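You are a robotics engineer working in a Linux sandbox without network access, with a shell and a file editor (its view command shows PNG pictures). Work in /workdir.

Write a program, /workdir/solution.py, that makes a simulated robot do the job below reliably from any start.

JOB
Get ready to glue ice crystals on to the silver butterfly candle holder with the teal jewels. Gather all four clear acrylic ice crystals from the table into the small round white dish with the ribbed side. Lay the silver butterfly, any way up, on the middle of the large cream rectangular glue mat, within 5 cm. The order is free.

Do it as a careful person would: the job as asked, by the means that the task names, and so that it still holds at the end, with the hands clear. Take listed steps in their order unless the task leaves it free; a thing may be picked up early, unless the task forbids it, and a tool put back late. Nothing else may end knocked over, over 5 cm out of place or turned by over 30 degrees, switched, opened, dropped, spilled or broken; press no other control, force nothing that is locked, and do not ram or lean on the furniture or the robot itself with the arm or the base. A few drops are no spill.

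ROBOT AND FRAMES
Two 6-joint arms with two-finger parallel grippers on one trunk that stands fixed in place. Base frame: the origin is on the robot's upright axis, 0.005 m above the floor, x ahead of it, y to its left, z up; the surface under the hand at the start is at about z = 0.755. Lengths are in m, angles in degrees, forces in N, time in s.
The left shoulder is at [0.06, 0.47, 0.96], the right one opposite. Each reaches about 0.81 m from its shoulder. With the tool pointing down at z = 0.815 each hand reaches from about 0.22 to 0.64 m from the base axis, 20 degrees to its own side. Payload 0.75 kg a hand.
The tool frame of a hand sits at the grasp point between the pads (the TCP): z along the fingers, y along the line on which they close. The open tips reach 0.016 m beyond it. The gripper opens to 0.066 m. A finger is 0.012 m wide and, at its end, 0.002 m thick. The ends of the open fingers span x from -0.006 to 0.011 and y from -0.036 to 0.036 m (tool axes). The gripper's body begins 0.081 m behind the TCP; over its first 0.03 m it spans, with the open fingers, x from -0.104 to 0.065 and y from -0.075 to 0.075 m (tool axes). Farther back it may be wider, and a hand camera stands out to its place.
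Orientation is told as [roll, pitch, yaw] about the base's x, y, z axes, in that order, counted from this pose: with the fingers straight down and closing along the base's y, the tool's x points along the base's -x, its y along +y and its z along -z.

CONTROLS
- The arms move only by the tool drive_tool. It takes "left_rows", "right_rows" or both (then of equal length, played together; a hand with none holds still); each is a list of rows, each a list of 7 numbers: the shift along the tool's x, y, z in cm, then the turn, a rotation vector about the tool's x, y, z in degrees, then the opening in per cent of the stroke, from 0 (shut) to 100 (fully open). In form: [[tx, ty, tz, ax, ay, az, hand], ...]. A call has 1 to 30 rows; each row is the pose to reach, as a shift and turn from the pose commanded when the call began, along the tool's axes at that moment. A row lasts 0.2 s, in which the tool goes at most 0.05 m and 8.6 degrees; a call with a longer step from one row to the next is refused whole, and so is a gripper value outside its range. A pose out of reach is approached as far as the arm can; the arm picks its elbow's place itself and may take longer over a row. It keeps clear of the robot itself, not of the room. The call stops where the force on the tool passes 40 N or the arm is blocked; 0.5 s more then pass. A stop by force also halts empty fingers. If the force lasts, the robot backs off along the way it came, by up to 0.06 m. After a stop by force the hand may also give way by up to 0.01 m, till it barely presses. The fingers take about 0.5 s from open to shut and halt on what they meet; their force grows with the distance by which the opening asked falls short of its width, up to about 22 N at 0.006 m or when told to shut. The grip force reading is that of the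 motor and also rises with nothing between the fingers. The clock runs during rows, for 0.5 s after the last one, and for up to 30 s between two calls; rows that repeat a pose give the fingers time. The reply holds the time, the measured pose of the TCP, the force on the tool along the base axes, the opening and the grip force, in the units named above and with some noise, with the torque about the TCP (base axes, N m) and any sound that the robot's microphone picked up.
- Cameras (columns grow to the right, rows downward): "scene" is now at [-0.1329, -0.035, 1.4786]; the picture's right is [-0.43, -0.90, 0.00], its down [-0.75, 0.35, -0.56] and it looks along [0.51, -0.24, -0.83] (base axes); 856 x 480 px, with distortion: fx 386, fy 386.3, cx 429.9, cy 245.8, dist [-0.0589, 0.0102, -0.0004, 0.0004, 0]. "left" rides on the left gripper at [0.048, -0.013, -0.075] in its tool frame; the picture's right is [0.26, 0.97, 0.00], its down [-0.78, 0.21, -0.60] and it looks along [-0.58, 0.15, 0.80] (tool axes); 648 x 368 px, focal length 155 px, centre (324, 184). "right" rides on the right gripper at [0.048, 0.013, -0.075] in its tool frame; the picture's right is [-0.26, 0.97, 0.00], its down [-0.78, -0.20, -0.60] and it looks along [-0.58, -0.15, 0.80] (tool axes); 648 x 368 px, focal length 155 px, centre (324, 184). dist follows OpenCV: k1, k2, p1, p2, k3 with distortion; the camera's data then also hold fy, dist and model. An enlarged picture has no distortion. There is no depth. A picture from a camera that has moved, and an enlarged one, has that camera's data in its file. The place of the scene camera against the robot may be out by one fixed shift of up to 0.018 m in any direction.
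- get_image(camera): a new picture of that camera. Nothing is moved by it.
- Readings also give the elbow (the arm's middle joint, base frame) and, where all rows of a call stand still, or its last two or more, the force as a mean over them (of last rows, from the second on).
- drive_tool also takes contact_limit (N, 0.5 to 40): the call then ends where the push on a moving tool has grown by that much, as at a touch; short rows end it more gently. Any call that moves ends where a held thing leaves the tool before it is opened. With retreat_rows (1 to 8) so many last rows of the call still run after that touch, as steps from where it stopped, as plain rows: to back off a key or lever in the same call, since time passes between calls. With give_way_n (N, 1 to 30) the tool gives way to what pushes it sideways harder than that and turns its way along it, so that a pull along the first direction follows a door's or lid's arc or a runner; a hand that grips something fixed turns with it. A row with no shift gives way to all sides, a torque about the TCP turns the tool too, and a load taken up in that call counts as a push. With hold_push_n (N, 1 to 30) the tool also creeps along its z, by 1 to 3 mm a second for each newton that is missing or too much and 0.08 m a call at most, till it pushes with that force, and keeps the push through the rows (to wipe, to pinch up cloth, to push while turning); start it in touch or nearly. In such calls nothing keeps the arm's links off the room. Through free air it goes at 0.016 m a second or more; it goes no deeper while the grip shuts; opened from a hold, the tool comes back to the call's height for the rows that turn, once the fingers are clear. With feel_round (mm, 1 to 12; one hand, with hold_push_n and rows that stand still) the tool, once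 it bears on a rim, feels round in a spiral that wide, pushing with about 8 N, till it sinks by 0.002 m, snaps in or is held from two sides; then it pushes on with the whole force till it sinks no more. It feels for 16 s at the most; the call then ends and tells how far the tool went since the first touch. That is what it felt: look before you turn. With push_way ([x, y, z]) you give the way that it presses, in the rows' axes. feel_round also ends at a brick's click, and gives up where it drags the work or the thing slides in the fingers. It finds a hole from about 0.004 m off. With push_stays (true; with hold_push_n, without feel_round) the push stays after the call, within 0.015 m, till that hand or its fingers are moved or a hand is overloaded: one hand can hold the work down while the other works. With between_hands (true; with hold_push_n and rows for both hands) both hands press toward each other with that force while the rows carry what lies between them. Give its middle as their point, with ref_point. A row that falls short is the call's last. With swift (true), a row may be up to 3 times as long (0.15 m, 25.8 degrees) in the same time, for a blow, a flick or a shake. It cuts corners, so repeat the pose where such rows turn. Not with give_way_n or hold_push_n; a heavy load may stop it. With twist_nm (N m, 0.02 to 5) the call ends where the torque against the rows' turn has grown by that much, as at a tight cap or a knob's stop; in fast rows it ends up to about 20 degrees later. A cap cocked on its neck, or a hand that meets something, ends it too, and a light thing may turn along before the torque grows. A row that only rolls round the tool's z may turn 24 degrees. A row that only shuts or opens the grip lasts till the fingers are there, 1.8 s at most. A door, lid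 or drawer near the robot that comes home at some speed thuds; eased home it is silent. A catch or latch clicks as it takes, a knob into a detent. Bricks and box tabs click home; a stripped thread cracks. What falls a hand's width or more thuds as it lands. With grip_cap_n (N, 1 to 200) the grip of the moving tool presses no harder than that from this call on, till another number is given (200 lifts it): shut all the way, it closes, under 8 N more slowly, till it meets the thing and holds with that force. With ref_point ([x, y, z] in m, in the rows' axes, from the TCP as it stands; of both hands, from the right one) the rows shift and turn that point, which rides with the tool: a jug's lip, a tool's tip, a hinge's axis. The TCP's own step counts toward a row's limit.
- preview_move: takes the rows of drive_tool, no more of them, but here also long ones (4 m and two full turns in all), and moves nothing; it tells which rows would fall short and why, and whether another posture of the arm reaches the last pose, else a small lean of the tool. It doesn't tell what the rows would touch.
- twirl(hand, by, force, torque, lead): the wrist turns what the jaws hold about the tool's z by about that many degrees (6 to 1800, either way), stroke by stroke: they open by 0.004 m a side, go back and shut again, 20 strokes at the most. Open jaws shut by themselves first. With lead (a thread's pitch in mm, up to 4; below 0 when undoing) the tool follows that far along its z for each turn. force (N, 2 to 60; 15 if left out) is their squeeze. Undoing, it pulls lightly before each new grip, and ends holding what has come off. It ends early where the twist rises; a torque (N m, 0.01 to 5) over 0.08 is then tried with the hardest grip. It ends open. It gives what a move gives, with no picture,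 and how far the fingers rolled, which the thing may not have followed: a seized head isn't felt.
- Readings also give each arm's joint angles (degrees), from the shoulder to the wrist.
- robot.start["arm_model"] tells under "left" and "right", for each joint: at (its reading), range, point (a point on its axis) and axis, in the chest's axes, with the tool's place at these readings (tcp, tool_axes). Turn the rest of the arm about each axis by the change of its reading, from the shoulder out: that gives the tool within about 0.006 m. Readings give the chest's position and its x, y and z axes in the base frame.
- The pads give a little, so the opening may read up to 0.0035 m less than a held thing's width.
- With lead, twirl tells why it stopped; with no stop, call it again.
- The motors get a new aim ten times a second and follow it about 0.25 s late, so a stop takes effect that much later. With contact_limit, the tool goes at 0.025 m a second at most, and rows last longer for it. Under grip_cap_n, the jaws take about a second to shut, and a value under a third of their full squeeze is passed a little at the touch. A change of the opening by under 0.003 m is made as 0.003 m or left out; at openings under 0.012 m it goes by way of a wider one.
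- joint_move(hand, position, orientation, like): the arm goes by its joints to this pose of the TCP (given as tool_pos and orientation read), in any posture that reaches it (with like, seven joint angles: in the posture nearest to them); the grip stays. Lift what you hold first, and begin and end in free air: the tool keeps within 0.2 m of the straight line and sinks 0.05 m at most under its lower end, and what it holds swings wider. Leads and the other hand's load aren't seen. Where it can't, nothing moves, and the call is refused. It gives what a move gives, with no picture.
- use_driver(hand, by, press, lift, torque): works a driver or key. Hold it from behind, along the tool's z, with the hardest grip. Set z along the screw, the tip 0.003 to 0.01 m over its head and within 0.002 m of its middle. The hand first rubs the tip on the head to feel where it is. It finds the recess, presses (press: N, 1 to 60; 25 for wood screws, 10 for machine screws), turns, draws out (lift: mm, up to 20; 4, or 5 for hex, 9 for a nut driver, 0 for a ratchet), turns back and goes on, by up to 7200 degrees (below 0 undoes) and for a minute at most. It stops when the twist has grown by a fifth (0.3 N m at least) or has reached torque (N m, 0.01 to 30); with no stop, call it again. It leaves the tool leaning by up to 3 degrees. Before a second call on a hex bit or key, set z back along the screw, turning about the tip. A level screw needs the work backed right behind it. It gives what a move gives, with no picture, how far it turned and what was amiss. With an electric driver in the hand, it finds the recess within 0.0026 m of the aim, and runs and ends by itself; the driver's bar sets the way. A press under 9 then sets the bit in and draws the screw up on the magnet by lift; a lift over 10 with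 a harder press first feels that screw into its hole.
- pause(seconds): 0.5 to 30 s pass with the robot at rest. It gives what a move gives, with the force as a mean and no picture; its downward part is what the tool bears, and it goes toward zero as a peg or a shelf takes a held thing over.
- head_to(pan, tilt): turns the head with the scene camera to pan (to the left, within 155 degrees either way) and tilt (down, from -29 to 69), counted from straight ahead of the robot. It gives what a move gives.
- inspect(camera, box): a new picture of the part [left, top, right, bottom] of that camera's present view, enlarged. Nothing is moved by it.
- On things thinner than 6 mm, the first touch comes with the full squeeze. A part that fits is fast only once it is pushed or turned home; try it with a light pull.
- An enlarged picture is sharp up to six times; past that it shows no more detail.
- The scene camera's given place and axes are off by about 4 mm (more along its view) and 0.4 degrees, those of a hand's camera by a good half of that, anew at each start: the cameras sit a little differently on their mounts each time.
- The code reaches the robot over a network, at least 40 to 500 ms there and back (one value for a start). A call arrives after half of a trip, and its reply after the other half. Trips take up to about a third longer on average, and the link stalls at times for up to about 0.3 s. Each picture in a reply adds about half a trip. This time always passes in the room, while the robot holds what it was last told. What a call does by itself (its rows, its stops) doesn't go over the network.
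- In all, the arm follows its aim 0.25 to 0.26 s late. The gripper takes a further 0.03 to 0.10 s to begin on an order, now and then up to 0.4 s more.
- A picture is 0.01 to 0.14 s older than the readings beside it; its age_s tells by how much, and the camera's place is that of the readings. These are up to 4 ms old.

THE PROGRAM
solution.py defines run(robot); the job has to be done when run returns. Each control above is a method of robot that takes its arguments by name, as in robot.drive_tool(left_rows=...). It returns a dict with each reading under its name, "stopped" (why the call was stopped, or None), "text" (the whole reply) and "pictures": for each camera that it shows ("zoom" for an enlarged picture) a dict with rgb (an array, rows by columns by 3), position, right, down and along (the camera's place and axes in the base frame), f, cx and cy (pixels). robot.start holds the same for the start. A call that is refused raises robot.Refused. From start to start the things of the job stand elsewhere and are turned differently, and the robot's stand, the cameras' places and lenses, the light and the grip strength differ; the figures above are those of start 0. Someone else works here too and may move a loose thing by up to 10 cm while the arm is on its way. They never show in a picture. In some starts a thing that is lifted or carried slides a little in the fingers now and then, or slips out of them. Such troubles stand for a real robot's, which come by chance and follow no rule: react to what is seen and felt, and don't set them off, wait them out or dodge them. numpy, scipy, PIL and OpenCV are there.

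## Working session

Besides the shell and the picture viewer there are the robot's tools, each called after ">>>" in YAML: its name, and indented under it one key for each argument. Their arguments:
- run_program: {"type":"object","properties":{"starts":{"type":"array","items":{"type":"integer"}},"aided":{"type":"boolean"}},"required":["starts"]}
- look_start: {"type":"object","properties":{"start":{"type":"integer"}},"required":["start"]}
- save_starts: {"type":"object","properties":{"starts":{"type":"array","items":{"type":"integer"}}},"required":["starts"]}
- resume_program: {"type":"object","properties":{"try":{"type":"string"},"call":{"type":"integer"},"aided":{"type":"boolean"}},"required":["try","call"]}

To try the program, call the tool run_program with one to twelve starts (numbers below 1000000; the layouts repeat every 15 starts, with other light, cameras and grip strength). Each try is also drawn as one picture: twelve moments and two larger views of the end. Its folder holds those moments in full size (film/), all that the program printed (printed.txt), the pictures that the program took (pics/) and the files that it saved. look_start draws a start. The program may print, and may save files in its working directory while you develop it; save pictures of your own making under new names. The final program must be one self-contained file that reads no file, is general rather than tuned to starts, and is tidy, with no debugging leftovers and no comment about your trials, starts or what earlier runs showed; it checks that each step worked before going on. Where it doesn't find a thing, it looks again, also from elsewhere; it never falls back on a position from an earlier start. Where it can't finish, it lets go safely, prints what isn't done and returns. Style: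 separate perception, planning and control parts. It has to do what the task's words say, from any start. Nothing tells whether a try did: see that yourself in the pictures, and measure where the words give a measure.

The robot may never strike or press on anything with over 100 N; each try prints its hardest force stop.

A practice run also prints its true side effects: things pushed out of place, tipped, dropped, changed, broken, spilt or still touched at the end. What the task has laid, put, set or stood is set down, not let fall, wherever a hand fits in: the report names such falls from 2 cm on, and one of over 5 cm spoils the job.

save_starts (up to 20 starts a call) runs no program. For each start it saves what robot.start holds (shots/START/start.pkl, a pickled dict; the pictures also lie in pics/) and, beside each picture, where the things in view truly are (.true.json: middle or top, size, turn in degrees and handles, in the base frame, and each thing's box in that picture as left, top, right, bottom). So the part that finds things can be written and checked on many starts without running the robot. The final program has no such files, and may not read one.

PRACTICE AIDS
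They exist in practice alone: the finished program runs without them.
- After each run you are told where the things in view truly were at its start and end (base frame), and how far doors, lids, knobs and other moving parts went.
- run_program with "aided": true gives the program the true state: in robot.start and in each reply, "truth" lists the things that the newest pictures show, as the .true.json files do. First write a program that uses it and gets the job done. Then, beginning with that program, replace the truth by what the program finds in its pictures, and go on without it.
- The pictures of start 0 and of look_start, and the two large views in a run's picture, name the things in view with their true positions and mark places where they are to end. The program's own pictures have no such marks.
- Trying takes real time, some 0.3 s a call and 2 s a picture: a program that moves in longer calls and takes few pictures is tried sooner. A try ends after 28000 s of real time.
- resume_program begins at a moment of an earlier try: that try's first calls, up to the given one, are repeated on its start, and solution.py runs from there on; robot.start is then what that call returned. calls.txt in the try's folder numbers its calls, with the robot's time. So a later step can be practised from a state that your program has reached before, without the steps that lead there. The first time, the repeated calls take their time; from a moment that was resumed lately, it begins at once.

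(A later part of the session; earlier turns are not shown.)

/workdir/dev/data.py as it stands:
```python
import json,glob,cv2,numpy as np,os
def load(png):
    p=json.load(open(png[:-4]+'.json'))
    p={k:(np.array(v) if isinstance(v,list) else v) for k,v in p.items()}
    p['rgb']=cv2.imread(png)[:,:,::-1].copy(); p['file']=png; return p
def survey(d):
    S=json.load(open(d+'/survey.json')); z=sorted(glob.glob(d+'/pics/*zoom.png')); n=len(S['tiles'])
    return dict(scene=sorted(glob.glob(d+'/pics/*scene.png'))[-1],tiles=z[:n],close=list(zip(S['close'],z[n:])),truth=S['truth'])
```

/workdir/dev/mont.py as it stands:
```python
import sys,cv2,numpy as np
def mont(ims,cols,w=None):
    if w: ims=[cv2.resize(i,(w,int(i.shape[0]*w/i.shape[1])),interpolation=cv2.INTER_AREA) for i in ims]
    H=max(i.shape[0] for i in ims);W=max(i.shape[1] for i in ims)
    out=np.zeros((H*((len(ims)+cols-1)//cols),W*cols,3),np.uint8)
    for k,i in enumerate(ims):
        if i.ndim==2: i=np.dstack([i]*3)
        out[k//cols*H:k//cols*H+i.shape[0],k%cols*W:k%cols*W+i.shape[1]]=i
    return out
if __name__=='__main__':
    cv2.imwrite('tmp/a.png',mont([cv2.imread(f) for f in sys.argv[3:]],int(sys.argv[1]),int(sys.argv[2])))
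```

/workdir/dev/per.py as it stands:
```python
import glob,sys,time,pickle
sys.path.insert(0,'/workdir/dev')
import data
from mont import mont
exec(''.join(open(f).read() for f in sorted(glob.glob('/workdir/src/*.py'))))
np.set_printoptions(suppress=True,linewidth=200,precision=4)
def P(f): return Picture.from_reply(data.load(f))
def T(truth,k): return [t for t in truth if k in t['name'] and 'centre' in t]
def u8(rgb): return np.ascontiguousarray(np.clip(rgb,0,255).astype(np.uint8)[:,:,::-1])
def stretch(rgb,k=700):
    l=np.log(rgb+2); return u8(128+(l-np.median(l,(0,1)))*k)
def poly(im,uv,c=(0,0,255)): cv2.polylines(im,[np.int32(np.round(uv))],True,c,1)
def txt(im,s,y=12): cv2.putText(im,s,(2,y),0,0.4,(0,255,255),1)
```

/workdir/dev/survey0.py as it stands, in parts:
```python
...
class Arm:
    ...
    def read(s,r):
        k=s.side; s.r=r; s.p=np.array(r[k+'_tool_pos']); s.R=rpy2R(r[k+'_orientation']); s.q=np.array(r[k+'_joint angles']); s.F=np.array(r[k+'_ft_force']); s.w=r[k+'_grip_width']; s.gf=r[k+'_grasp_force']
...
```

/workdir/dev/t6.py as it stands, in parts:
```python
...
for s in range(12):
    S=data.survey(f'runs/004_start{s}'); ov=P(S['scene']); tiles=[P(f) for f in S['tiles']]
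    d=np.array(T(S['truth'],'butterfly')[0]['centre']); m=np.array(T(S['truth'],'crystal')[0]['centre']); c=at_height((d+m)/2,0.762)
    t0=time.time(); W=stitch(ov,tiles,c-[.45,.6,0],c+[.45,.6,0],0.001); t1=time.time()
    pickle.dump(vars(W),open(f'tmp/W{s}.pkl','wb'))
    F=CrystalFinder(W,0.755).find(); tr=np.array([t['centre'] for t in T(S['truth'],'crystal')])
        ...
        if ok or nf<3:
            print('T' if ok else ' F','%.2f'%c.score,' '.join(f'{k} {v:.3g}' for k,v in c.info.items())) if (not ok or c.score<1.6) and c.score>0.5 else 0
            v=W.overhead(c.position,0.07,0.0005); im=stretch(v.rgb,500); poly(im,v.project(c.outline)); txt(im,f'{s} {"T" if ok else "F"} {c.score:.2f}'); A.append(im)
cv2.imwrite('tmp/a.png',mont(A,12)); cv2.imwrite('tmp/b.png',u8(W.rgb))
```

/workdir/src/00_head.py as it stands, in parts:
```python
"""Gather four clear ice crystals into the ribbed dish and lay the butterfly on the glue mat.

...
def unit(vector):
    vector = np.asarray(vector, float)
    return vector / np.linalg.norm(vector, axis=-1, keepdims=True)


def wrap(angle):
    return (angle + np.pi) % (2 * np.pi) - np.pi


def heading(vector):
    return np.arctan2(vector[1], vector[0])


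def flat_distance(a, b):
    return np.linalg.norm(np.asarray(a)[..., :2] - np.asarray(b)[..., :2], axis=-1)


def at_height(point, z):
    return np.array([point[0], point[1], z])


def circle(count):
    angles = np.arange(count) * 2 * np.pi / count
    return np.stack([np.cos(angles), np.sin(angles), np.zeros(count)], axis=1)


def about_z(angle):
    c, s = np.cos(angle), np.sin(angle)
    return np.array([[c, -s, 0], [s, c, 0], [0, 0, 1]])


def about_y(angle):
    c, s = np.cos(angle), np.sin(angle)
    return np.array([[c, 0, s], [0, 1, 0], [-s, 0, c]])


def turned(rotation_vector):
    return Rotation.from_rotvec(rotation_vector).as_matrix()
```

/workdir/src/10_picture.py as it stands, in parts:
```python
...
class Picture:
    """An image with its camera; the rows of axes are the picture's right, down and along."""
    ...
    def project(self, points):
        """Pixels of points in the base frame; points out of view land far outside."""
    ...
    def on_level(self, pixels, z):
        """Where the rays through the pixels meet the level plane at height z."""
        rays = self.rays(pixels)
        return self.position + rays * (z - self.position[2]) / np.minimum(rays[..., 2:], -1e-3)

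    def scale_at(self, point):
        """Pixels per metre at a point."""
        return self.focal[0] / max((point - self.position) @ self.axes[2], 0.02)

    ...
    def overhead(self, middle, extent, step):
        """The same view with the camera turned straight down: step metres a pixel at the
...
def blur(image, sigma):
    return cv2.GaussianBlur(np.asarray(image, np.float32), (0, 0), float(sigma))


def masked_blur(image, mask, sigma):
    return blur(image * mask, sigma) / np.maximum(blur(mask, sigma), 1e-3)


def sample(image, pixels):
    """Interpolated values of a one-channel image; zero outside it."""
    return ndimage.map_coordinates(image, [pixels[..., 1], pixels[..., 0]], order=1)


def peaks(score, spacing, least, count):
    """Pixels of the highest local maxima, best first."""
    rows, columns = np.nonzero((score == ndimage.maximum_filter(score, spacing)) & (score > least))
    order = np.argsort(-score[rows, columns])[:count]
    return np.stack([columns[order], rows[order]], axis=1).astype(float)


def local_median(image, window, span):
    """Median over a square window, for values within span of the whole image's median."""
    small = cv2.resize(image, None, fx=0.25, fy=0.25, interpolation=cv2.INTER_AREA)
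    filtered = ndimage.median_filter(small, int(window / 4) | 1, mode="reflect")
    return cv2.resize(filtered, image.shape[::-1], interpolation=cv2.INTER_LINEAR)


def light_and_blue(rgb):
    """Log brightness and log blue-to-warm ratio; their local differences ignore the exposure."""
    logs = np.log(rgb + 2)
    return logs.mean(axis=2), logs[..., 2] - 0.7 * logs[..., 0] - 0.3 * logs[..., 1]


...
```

View /workdir/tmp/a.png

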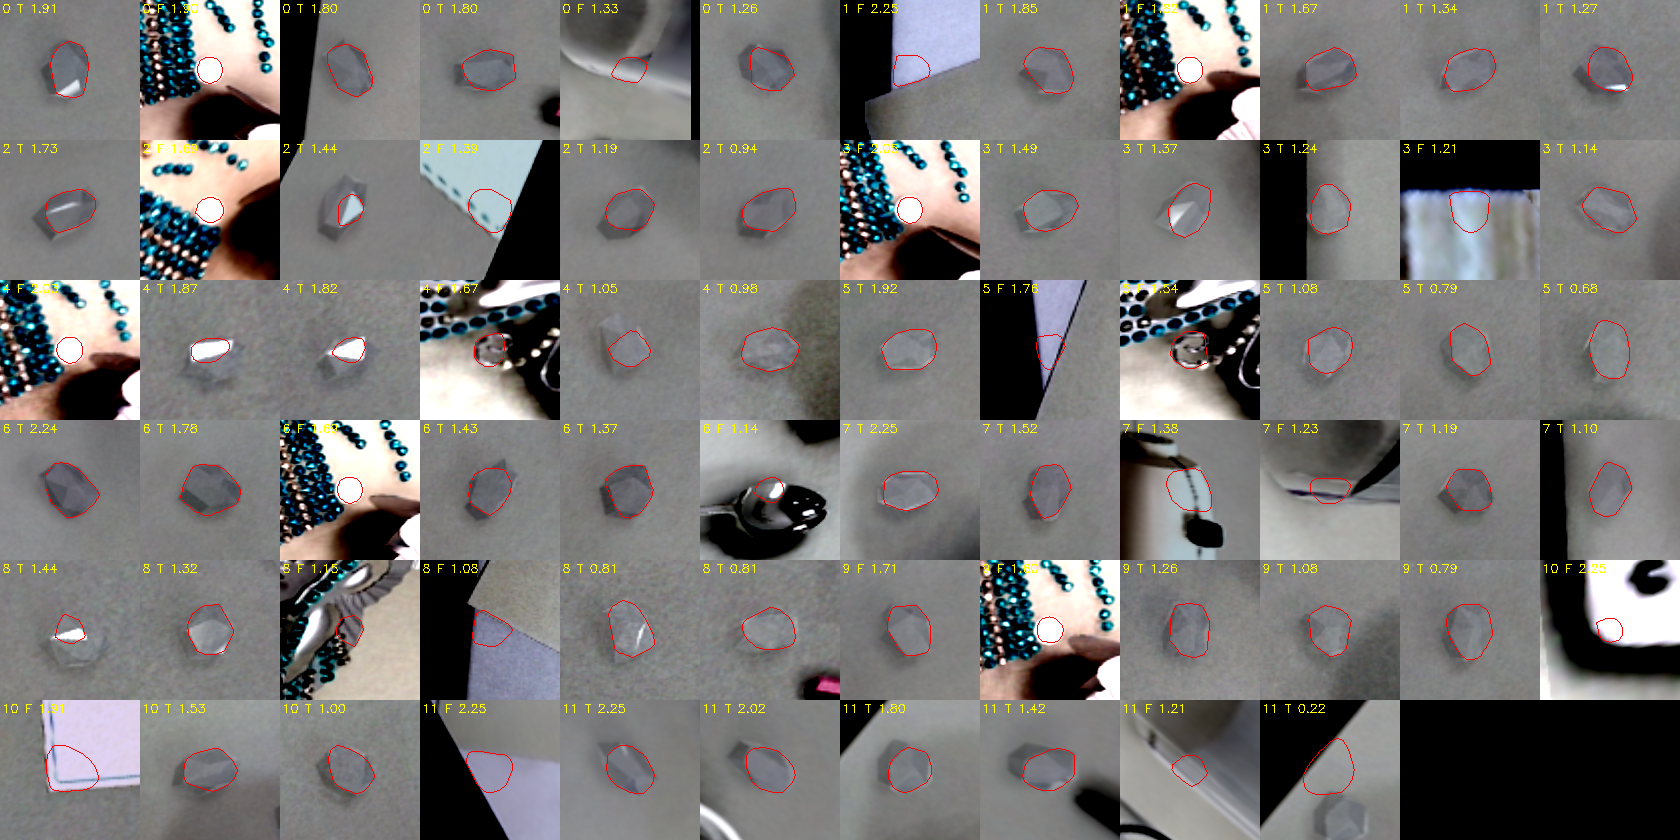

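```bash
cd /workdir && python3 - <<'E'
s=open('src/10_picture.py').read()
s=s.replace('''def local_median(image, window, span):
    """Median over a square window, for values within span of the whole image's median."""
    small = cv2.resize(image, None, fx=0.25, fy=0.25, interpolation=cv2.INTER_AREA)
    filtered = ndimage.median_filter(small, int(window / 4) | 1, mode="reflect")
''','''def local_median(image, window):
    small = cv2.resize(image, None, fx=11 / window, fy=11 / window, interpolation=cv2.INTER_AREA)
    filtered = ndimage.median_filter(small, 11, mode="reflect")
''')
open('src/10_picture.py','w').write(s)
E
cat > src/11_crystal.py <<'E'
@dataclass
class Crystal:
    position: np.ndarray
    outline: np.ndarray
    score: float
    clutter: np.ndarray = field(default_factory=lambda: np.zeros((0, 3)))
    info: dict = None  #DEV

    def width_along(self, direction):
        return np.ptp(self.outline @ direction)


def ramp(value, bad, good):
    """0 at bad and beyond, 1 at good and beyond."""
    return float(np.clip((value - bad) / (good - bad), 0, 1))


def best_loop(evidence):
    """For each spoke (row) the radius (column) of the smooth closed curve with most evidence."""
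    rows, columns = evidence.shape
    total, came_from = np.full(columns + 4, -np.inf), []
    total[2:-2] = 0
    sources = np.arange(5)[:, None] + np.arange(columns)
    bending = 0.05 * (np.arange(5)[:, None] - 2) ** 2
    for row in np.vstack([evidence] * 3):
        options = total[sources] - bending
        came_from.append(sources[0] + options.argmax(axis=0) - 2)
        total[2:-2] = options.max(axis=0) + row
    path = [total.argmax() - 2]
    for step in came_from[:0:-1]:
        path.append(step[path[-1]])
    return np.array(path[::-1][rows:2 * rows])


class CrystalFinder:
    """Finds crystals in an overhead picture. A clear crystal shows as a slightly bluer patch
    with a faint but sharp outline, in calm surroundings."""
    SPOKES = circle(60)[:, :2]
    RADII_MM = np.arange(0, 30, 0.5)

    def __init__(self, view, table):
        self.view, self.level = view, table + CRYSTAL_HEIGHT / 2
        self.mm = mm = view.scale_at(at_height(view.position, self.level)) / 1000
        light, blue = light_and_blue(view.rgb)
        self.seen = view.rgb.any(axis=2)
        self.shade = blur(light, 0.7 * mm) - local_median(light, 56 * mm)
        tint = blur(blue, 1.2 * mm) - local_median(blue, 56 * mm)
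        plain = ((light > np.percentile(light, 90) - 0.9) & self.seen
                 & (self.shade > -0.2) & (tint > -0.06) & (tint < 0.15))
        self.plain = cv2.erode(np.float32(plain), np.ones((int(3 * mm) | 1,) * 2))
        self.blue = masked_blur(blue, self.plain, 0.9 * mm)
        fine = (masked_blur(light, self.plain, max(0.5 * mm, 0.7))
                - masked_blur(light, self.plain, 1.4 * mm))
        self.slope_v, self.slope_u = np.gradient(fine * mm) * cv2.erode(self.plain, np.ones((5, 5)))
        self.sharp = np.hypot(self.slope_u, self.slope_v)
        self.grain = max(np.median(self.sharp[plain]), 8e-4) if plain.any() else 1.0

    def find(self, count):
        """The crystals among the count most promising spots, best first."""
        cue = self.blue + 4 * np.minimum(self.sharp, 0.006)
        promise = (masked_blur(cue, self.plain, 5.5 * self.mm)
                   - masked_blur(cue, self.plain, 13 * self.mm))
        promise *= blur(self.plain, 6 * self.mm) > 0.75
        spots = peaks(promise, int(15 * self.mm), 0.0015, count)
        found = []
        for crystal in sorted(map(self.examine, spots), key=lambda c: -c.score):
            if crystal.score > 0 and all(flat_distance(crystal.position, other.position) > 0.016
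                                         for other in found):
                found.append(crystal)
        return found

    def surroundings(self, values, plain):
        """The values that the bare surface would have, carried inward from a ring around."""
        ring = plain & (self.RADII_MM > 17) & (self.RADII_MM < 24)
        if not ring.any():
            return values
        overall = np.median(values[ring])
        weight = ndimage.gaussian_filter1d(ring.sum(axis=1).astype(float), 2, mode="wrap")
        excess = ndimage.gaussian_filter1d(((values - overall) * ring).sum(axis=1), 2, mode="wrap")
        return overall + np.outer(excess / (weight + 1), np.minimum(self.RADII_MM / 14, 1))

    def trace(self, grid):
        """The outline's index along each spoke."""
        plain, blue = sample(self.plain, grid) > 0.9, sample(self.blue, grid)
        edge = np.abs(sample(self.slope_u, grid) * self.SPOKES[:, :1]
                      + sample(self.slope_v, grid) * self.SPOKES[:, 1:])
        edge = np.tanh(np.maximum(edge / self.grain - 1, 0) / 2.5)
        tinted = np.tanh((blue - self.surroundings(blue, plain) - 0.007) / 0.007)
        step = np.tanh((np.roll(blue, 3, axis=1) - np.roll(blue, -3, axis=1)) / 0.015)
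        enclosed = np.cumsum(np.where(plain, 0.09 * tinted + 0.2 * edge - 0.02, -0.2), axis=1)
        evidence = enclosed + edge + 0.4 * step * np.roll(plain, -3, axis=1)
        first, last = np.searchsorted(self.RADII_MM, [5, 19])
        return first + best_loop(evidence[:, first:last])

    def examine(self, pixel):
        spokes = np.arange(len(self.SPOKES))
        for _ in range(3):
            grid = pixel + self.SPOKES[:, None] * self.RADII_MM[:, None] * self.mm
            border = self.trace(grid)
            outline = np.float32(grid[spokes, border])
            moments = cv2.moments(cv2.convexHull(outline))
            pixel = np.array([moments["m10"], moments["m01"]]) / moments["m00"]
        crystal = Crystal(self.view.on_level(pixel, self.level),
                          self.view.on_level(outline, self.level), 0.0)
        plain, blue = sample(self.plain, grid) > 0.9, sample(self.blue, grid)
        sharp, shade = sample(self.sharp, grid), sample(self.shade, grid)
        beyond = self.RADII_MM - self.RADII_MM[border, None]
        inside, ring = beyond < -1, (beyond > 3.5) & (beyond < 10)
        around = ring & plain
        if around.sum() < 0.45 * ring.sum() or plain[inside].mean() < 0.85:
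            return crystal
        tint = np.median(blue[inside]) - np.median(blue[around])
        edge = np.percentile(ndimage.maximum_filter1d(sharp, 3)[spokes, border], 40)
        unrest = np.percentile(sharp[around], 90)
        area = moments["m00"] / self.mm ** 2
        crystal.score = (ramp(tint, 0.0, 0.012) * ramp(edge / unrest, 0.9, 2.2)
                         * ramp(unrest / self.grain, 7, 3)
                         * ramp(area, 170, 290) * ramp(area, 800, 600)
                         * ramp(abs(np.percentile(shade[inside], 30)), 0.16, 0.08))
        crystal.info = dict(tint=tint, eu=edge / unrest, ug=unrest / self.grain, area=area, shade=np.percentile(shade[inside], 30), ring=around.sum() / ring.sum(), grain=self.grain, spread=np.std(blue[around]), inn=np.median(sharp[inside]) / self.grain)  #DEV
        return crystal


E
cat > src/12_dish_mat.py <<'E'
@dataclass
class Dish:
    rim: np.ndarray
    score: float


def correlate_points(image, offsets):
    """For each pixel, the mean of the image at the given offsets from it."""
    reach = int(np.abs(offsets).max()) + 2
    kernel = np.zeros((2 * reach + 1,) * 2, np.float32)
    cells = np.round(offsets + reach).astype(int)
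    np.add.at(kernel, (cells[:, 1], cells[:, 0]), 1 / len(offsets))
    return cv2.filter2D(np.float32(image), -1, kernel, borderType=cv2.BORDER_CONSTANT)


def rim_candidates(view, level, radii, count):
    """Middles and radii (in pixels) of thin bright rings in an overhead picture."""
    mm = view.scale_at(at_height(view.position, level)) / 1000
    light, blue = light_and_blue(blur(view.rgb, 0.8 * mm))
    usual = np.median(blue[light >= np.percentile(light, 60)])
    white = (np.abs(blue - usual) < 0.15) & (light > np.percentile(light, 90) - 1.0)
    ridges = []
    for direction in circle(24)[:12, :2]:
        dx, dy = np.round(4.5 * mm * direction).astype(int)
        ahead, behind = (light - np.roll(light, (s * dy, s * dx), axis=(0, 1)) for s in (-1, 1))
        ahead, behind = np.clip(ahead / 0.08, -1, 1), np.clip(behind / 0.08, -1, 1)
        ridges += [(direction, white * (0.7 * behind + 0.3 * np.abs(ahead))),
                   (-direction, white * (0.7 * ahead + 0.3 * np.abs(behind)))]
    scores = np.zeros((len(radii),) + light.shape, np.float32)
    for score, radius in zip(scores, radii):
        for direction, ridge in ridges:
            dx, dy = np.round(radius * 1000 * mm * direction).astype(int)
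            score += np.roll(ridge, (-dy, -dx), axis=(0, 1)) / len(ridges)
    return [(pixel, radii[scores[:, int(pixel[1]), int(pixel[0])].argmax()])
            for pixel in peaks(scores.max(axis=0), int(20 * mm), 0.2, count)]


def fit_rim(picture, guess, sway):
    """Fit the dish's rim to a picture. The rim's size fixes its distance; sway is how far the
    camera may be turned from where it is read."""
    light, _ = light_and_blue(blur(picture.rgb, max(0.0005 * picture.scale_at(guess), 0.6)))
    floor = np.percentile(light, 90) - 1.1
    spokes = circle(90)
    radius = (DISH_RADIUS + DISH_BORE) / 2

    def ring(x, radii):
        return guess + x[:3] + (spokes @ turned([x[3], x[4], 0]).T)[:, None] * radii[..., None]

    x = np.zeros(5)
    for window in (0.005, 0.003, 0.0015):
        radii = radius + np.arange(-window, window + 1e-6, 0.00025)
        inner, top_in, top_out, outer = (sample(light, picture.project(ring(x, radii + d)))
                                         for d in (-0.0042, -0.0018, 0.0018, 0.0042))
        contrast = 0.6 * np.tanh((top_in - inner) / 0.1) + 0.4 * np.tanh(np.abs(top_out - outer) / 0.1)
        visible = np.minimum(inner, outer).min(axis=1) > floor
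        good = visible & (contrast.max(axis=1) > 0.3)
        if good.sum() < 25:
            return Dish(guess, 0.0)
        rays = ring(x, radii[contrast.argmax(axis=1), None])[good, 0] - picture.position

        def misfit(x):
            normal, middle = turned([x[3], x[4], 0])[:, 2], guess + x[:3] - picture.position
            hits = rays * ((middle @ normal) / (rays @ normal))[:, None]
            return np.r_[(np.linalg.norm(hits - middle, axis=1) - radius) / 0.0006,
                         x[2] / sway[1], x[3:] / sway[0]]

        x = least_squares(misfit, x, loss="soft_l1", x_scale=[0.01] * 3 + [0.1] * 2).x
    agreeing = np.sum(np.abs(misfit(x)[:-3]) < 1.5)
    return Dish(guess + x[:3], agreeing / max(visible.sum(), 60))


def find_dish(view, table):
    """The dish in an overhead picture from the distant scene camera."""
    level = table + DISH_HEIGHT
    radius = (DISH_RADIUS + DISH_BORE) / 2
    light, _ = light_and_blue(blur(view.rgb, 1))
    dishes = []
    for pixel, _ in rim_candidates(view, level, [radius], 8):
        dish = fit_rim(view, view.on_level(pixel, level), (0.002, 0.0005))
        top, well = (sample(light, view.project(dish.rim + r * circle(60))) for r in (radius, 0.028))
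        dish.info = (dish.score, np.percentile(top - well, 20))  #DEV
        dish.score *= ramp(np.percentile(top - well, 20), 0.0, 0.1)
        dishes.append(dish)
    find_dish.all = dishes  #DEV
    return max((d for d in dishes if d.score > 0.6), key=lambda d: d.score, default=None)


@dataclass
class Mat:
    middle: np.ndarray
    score: float


def find_mat(view, table):
    """The rectangle of the mat's size that is yellower than the table along its sides."""
    step = 0.003
    corners = view.on_level([[0, 0], view.size - 1], table)
    view = view.overhead(corners.mean(axis=0), np.abs(corners[1] - corners[0])[:2], step)
    light, blue = light_and_blue(blur(view.rgb, 0.8))
    bright = light > np.percentile(light, 90) - 0.6
    best = Mat(None, 0.0)
    for yaw in np.radians(np.arange(0, 180, 3)):
        sides = []
        for k in range(4):
            outward, along = about_z(yaw + k * np.pi / 2)[:2, :2].T
            dx, dy = np.round(3 * outward).astype(int)
            (blue_in, light_in, bright_in), (blue_out, light_out, _) = (
                [np.roll(image, (s * dy, s * dx), axis=(0, 1)) for image in (blue, light, bright)]
                for s in (1, -1))
            edge = (np.clip((blue_out - blue_in) / 0.06, -1, 1) * bright_in
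                    * (np.abs(light_in - light_out) < 0.45))
            run = np.linspace(-0.45, 0.45, 40)[:, None] * MAT_SIZE[1 - k % 2]
            sides.append(correlate_points(edge, (outward * MAT_SIZE[k % 2] / 2 + run * along) / step))
        score = np.tensordot([0.2, 0.4, 0.25, 0.15], np.sort(sides, axis=0), 1)
        if score.max() > best.score:
            row, column = np.unravel_index(score.argmax(), score.shape)
            best = Mat(view.on_level([column, row], table), score.max())
            find_mat.map = score  #DEV
    return best if best.score > 0.42 else None


E
cat > src/13_butterfly.py <<'E'
@dataclass
class Butterfly:
    """The butterfly's pose: the middle of its foot and, as columns, its own axes."""
    origin: np.ndarray
    axes: np.ndarray
    score: float = 0.0

    def place_of(self, points):
        return self.origin + points @ self.axes.T

    @property
    def middle(self):
        return self.place_of(BUTTERFLY_MIDDLE)


BUTTERFLY_HULL = np.vstack([FOOT_RADIUS * circle(36), JEWELS - [0.002, 0, -0.002]])
RESTING_AXES = [about_y(np.radians(113)) @ about_z(np.pi), np.eye(3)]


def teal_mask(rgb):
    smooth = blur(rgb, 0.7)
    grey = smooth.mean(axis=2)
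    white = np.median(smooth[grey >= np.percentile(grey, 70)], axis=0) + 1
    red, green, blue = np.moveaxis(smooth / white, 2, 0)
    return np.float32((np.minimum(green, blue) - red) / (green + blue + 0.3) > 0.065)


class ButterflyFinder:
    """Finds the butterfly by matching the pattern of its teal jewels."""

    def __init__(self, picture, near):
        self.picture = picture
        self.mm = picture.scale_at(near) / 1000
        self.teal = teal_mask(picture.rgb)

    def response(self, width_mm):
        """Close to 1 on rows of jewels, 0 on plain or solid teal areas, negative beside rows."""
        sigma = width_mm * self.mm
        band = blur(self.teal, sigma) - blur(self.teal, 2 * sigma + 1.5 * self.mm)
        return np.clip(band / (0.75 / (1 + width_mm)), -0.5, 1)

    def match(self, response, origins, axes):
        """The score of each pose; jewels that face away from the camera count little."""
        points = origins[:, None] + JEWELS @ axes.transpose(0, 2, 1)
        facing = np.sum(JEWEL_NORMALS @ axes.transpose(0, 2, 1)
                        * unit(self.picture.position - points), axis=2)
        weights = np.clip(2.5 * facing + 0.25, 0, 1)
        hits = sample(response, self.picture.project(points))
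        return np.sum(weights * hits, axis=1) / np.maximum(weights.sum(axis=1), 30)

    def resting_guesses(self, table, count):
        """The best matches among poses in which the butterfly rests on the table."""
        response = self.response(2.5)
        anchors = peaks(blur(response, self.mm), max(int(2 * self.mm), 2), 0.3, 1500)
        if not len(anchors):
            return []
        guesses = []
        for rest in RESTING_AXES:
            height = table - (BUTTERFLY_HULL @ rest[2]).min()
            for yaw in np.radians(np.arange(0, 360, 6)):
                axes = about_z(yaw) @ rest
                origins = np.vstack([self.picture.on_level(anchors, height + jewel[2]) - jewel
                                     for jewel in JEWELS[[1, 5, 8, 17, 38]] @ axes.T])
                scores = self.match(response, origins, axes[None])
                guesses.append(Butterfly(origins[scores.argmax()], axes, scores.max()))
        return sorted(guesses, key=lambda guess: -guess.score)[:count]

    def refine(self, guesses, sway):
        """Random search about each guess; sway is how far tilt and height may be off."""
        random = np.random.default_rng(0)
        spread = np.array([0.005, 0.005, sway[1], sway[0], sway[0], 0.07])
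        pivot = JEWELS.mean(axis=0)
        responses = [self.response(width) for width in (3.0, 1.8, 1.0)]
        results = []
        for guess in guesses:
            mean, covariance = np.zeros(6), np.eye(6)
            for response in responses:
                for _ in range(8):
                    tries = random.multivariate_normal(mean, covariance, 250)
                    axes = turned(tries[:, 3:] * spread[3:]) @ guess.axes
                    origins = guess.place_of(pivot) + tries[:, :3] * spread[:3] - axes @ pivot
                    scores = (self.match(response, origins, axes)
                              - 0.004 * np.sum(tries[:, 2:5] ** 2, axis=1))
                    elite = np.argsort(-scores)[:30]
                    mean = tries[elite].mean(axis=0)
                    covariance = 0.3 * covariance + 0.9 * np.cov(tries[elite].T) + 1e-5 * np.eye(6)
            axes = turned(mean[3:] * spread[3:]) @ guess.axes
            origin = guess.place_of(pivot) + mean[:3] * spread[:3] - axes @ pivot
            results.append(Butterfly(origin, axes, scores[elite[0]]))
        self.results = results  #DEV
        return max(results, key=lambda result: result.score, default=None)


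E
cat > dev/t7.py <<'E'
from per import *
A=[];B=[]
for s in range(12):
    S=data.survey(f'runs/004_start{s}'); W=Picture(**pickle.load(open(f'tmp/W{s}.pkl','rb')))
    t0=time.time();F=CrystalFinder(W,0.755).find(200); tr=np.array([t['centre'] for t in T(S['truth'],'crystal')]); t1=time.time()
    d=find_dish(W,0.755); t2=time.time(); m=find_mat(W,0.755); t3=time.time()
    bf=ButterflyFinder(W,at_height(W.position,0.79)); g=bf.resting_guesses(0.755,4); b=bf.refine(g,(0.01,0.003)); t4=time.time()
    tb=T(S['truth'],'butterfly')[0]; off=(b.middle-tb['centre'])
    e=lambda p,k:((p-T(S['truth'],k)[0]['centre']-off)[:2]*1000).round()
    print('==',s,'t %.1f %.1f %.1f %.1f'%(t1-t0,t2-t1,t3-t2,t4-t3),'bf',(off*1000).round(),'%.1f'%np.degrees(wrap(heading(b.axes[:,2])-np.radians(tb['yaw']+90))),np.round([r.score for r in bf.results],2),'dish',e(d.rim,'dish'),np.round(sorted([x.score for x in find_dish.all])[-2:],2),np.round(d.info,2),'mat',e(m.middle,'mat'),'%.2f'%m.score); nf=0
    for c in F:
        ok=flat_distance(tr+off,c.position).min()<0.012; nf+=not ok
        if ok or nf<3:
            if (not ok and c.score>0.2) or (ok and c.score<0.6): print('T' if ok else ' F','%.2f'%c.score,' '.join(f'{k} {v:.3g}' for k,v in c.info.items()))
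            v=W.overhead(c.position,0.07,0.0005); im=stretch(v.rgb,500); poly(im,v.project(c.outline)); txt(im,f'{s} {"T" if ok else "F"} {c.score:.2f}'); A.append(im)
cv2.imwrite('tmp/a.png',mont(A,12))
E
python3 dev/t7.py
```

```text
Traceback (most recent call last):
  File "/workdir/dev/t7.py", line 10, in <module>
    print('==',s,'t %.1f %.1f %.1f %.1f'%(t1-t0,t2-t1,t3-t2,t4-t3),'bf',(off*1000).round(),'%.1f'%np.degrees(wrap(heading(b.axes[:,2])-np.radians(tb['yaw']+90))),np.round([r.score for r in bf.results],2),'dish',e(d.rim,'dish'),np.round(sorted([x.score for x in find_dish.all])[-2:],2),np.round(d.info,2),'mat',e(m.middle,'mat'),'%.2f'%m.score); nf=0
                                                                                                                                                                                                                   ~^^^^^^^^^^^^^^
  File "/workdir/dev/t7.py", line 9, in <lambda>
    e=lambda p,k:((p-T(S['truth'],k)[0]['centre']-off)[:2]*1000).round()
                     ~~~~~~~~~~~~~~~^^^
IndexError: list index out of range
```

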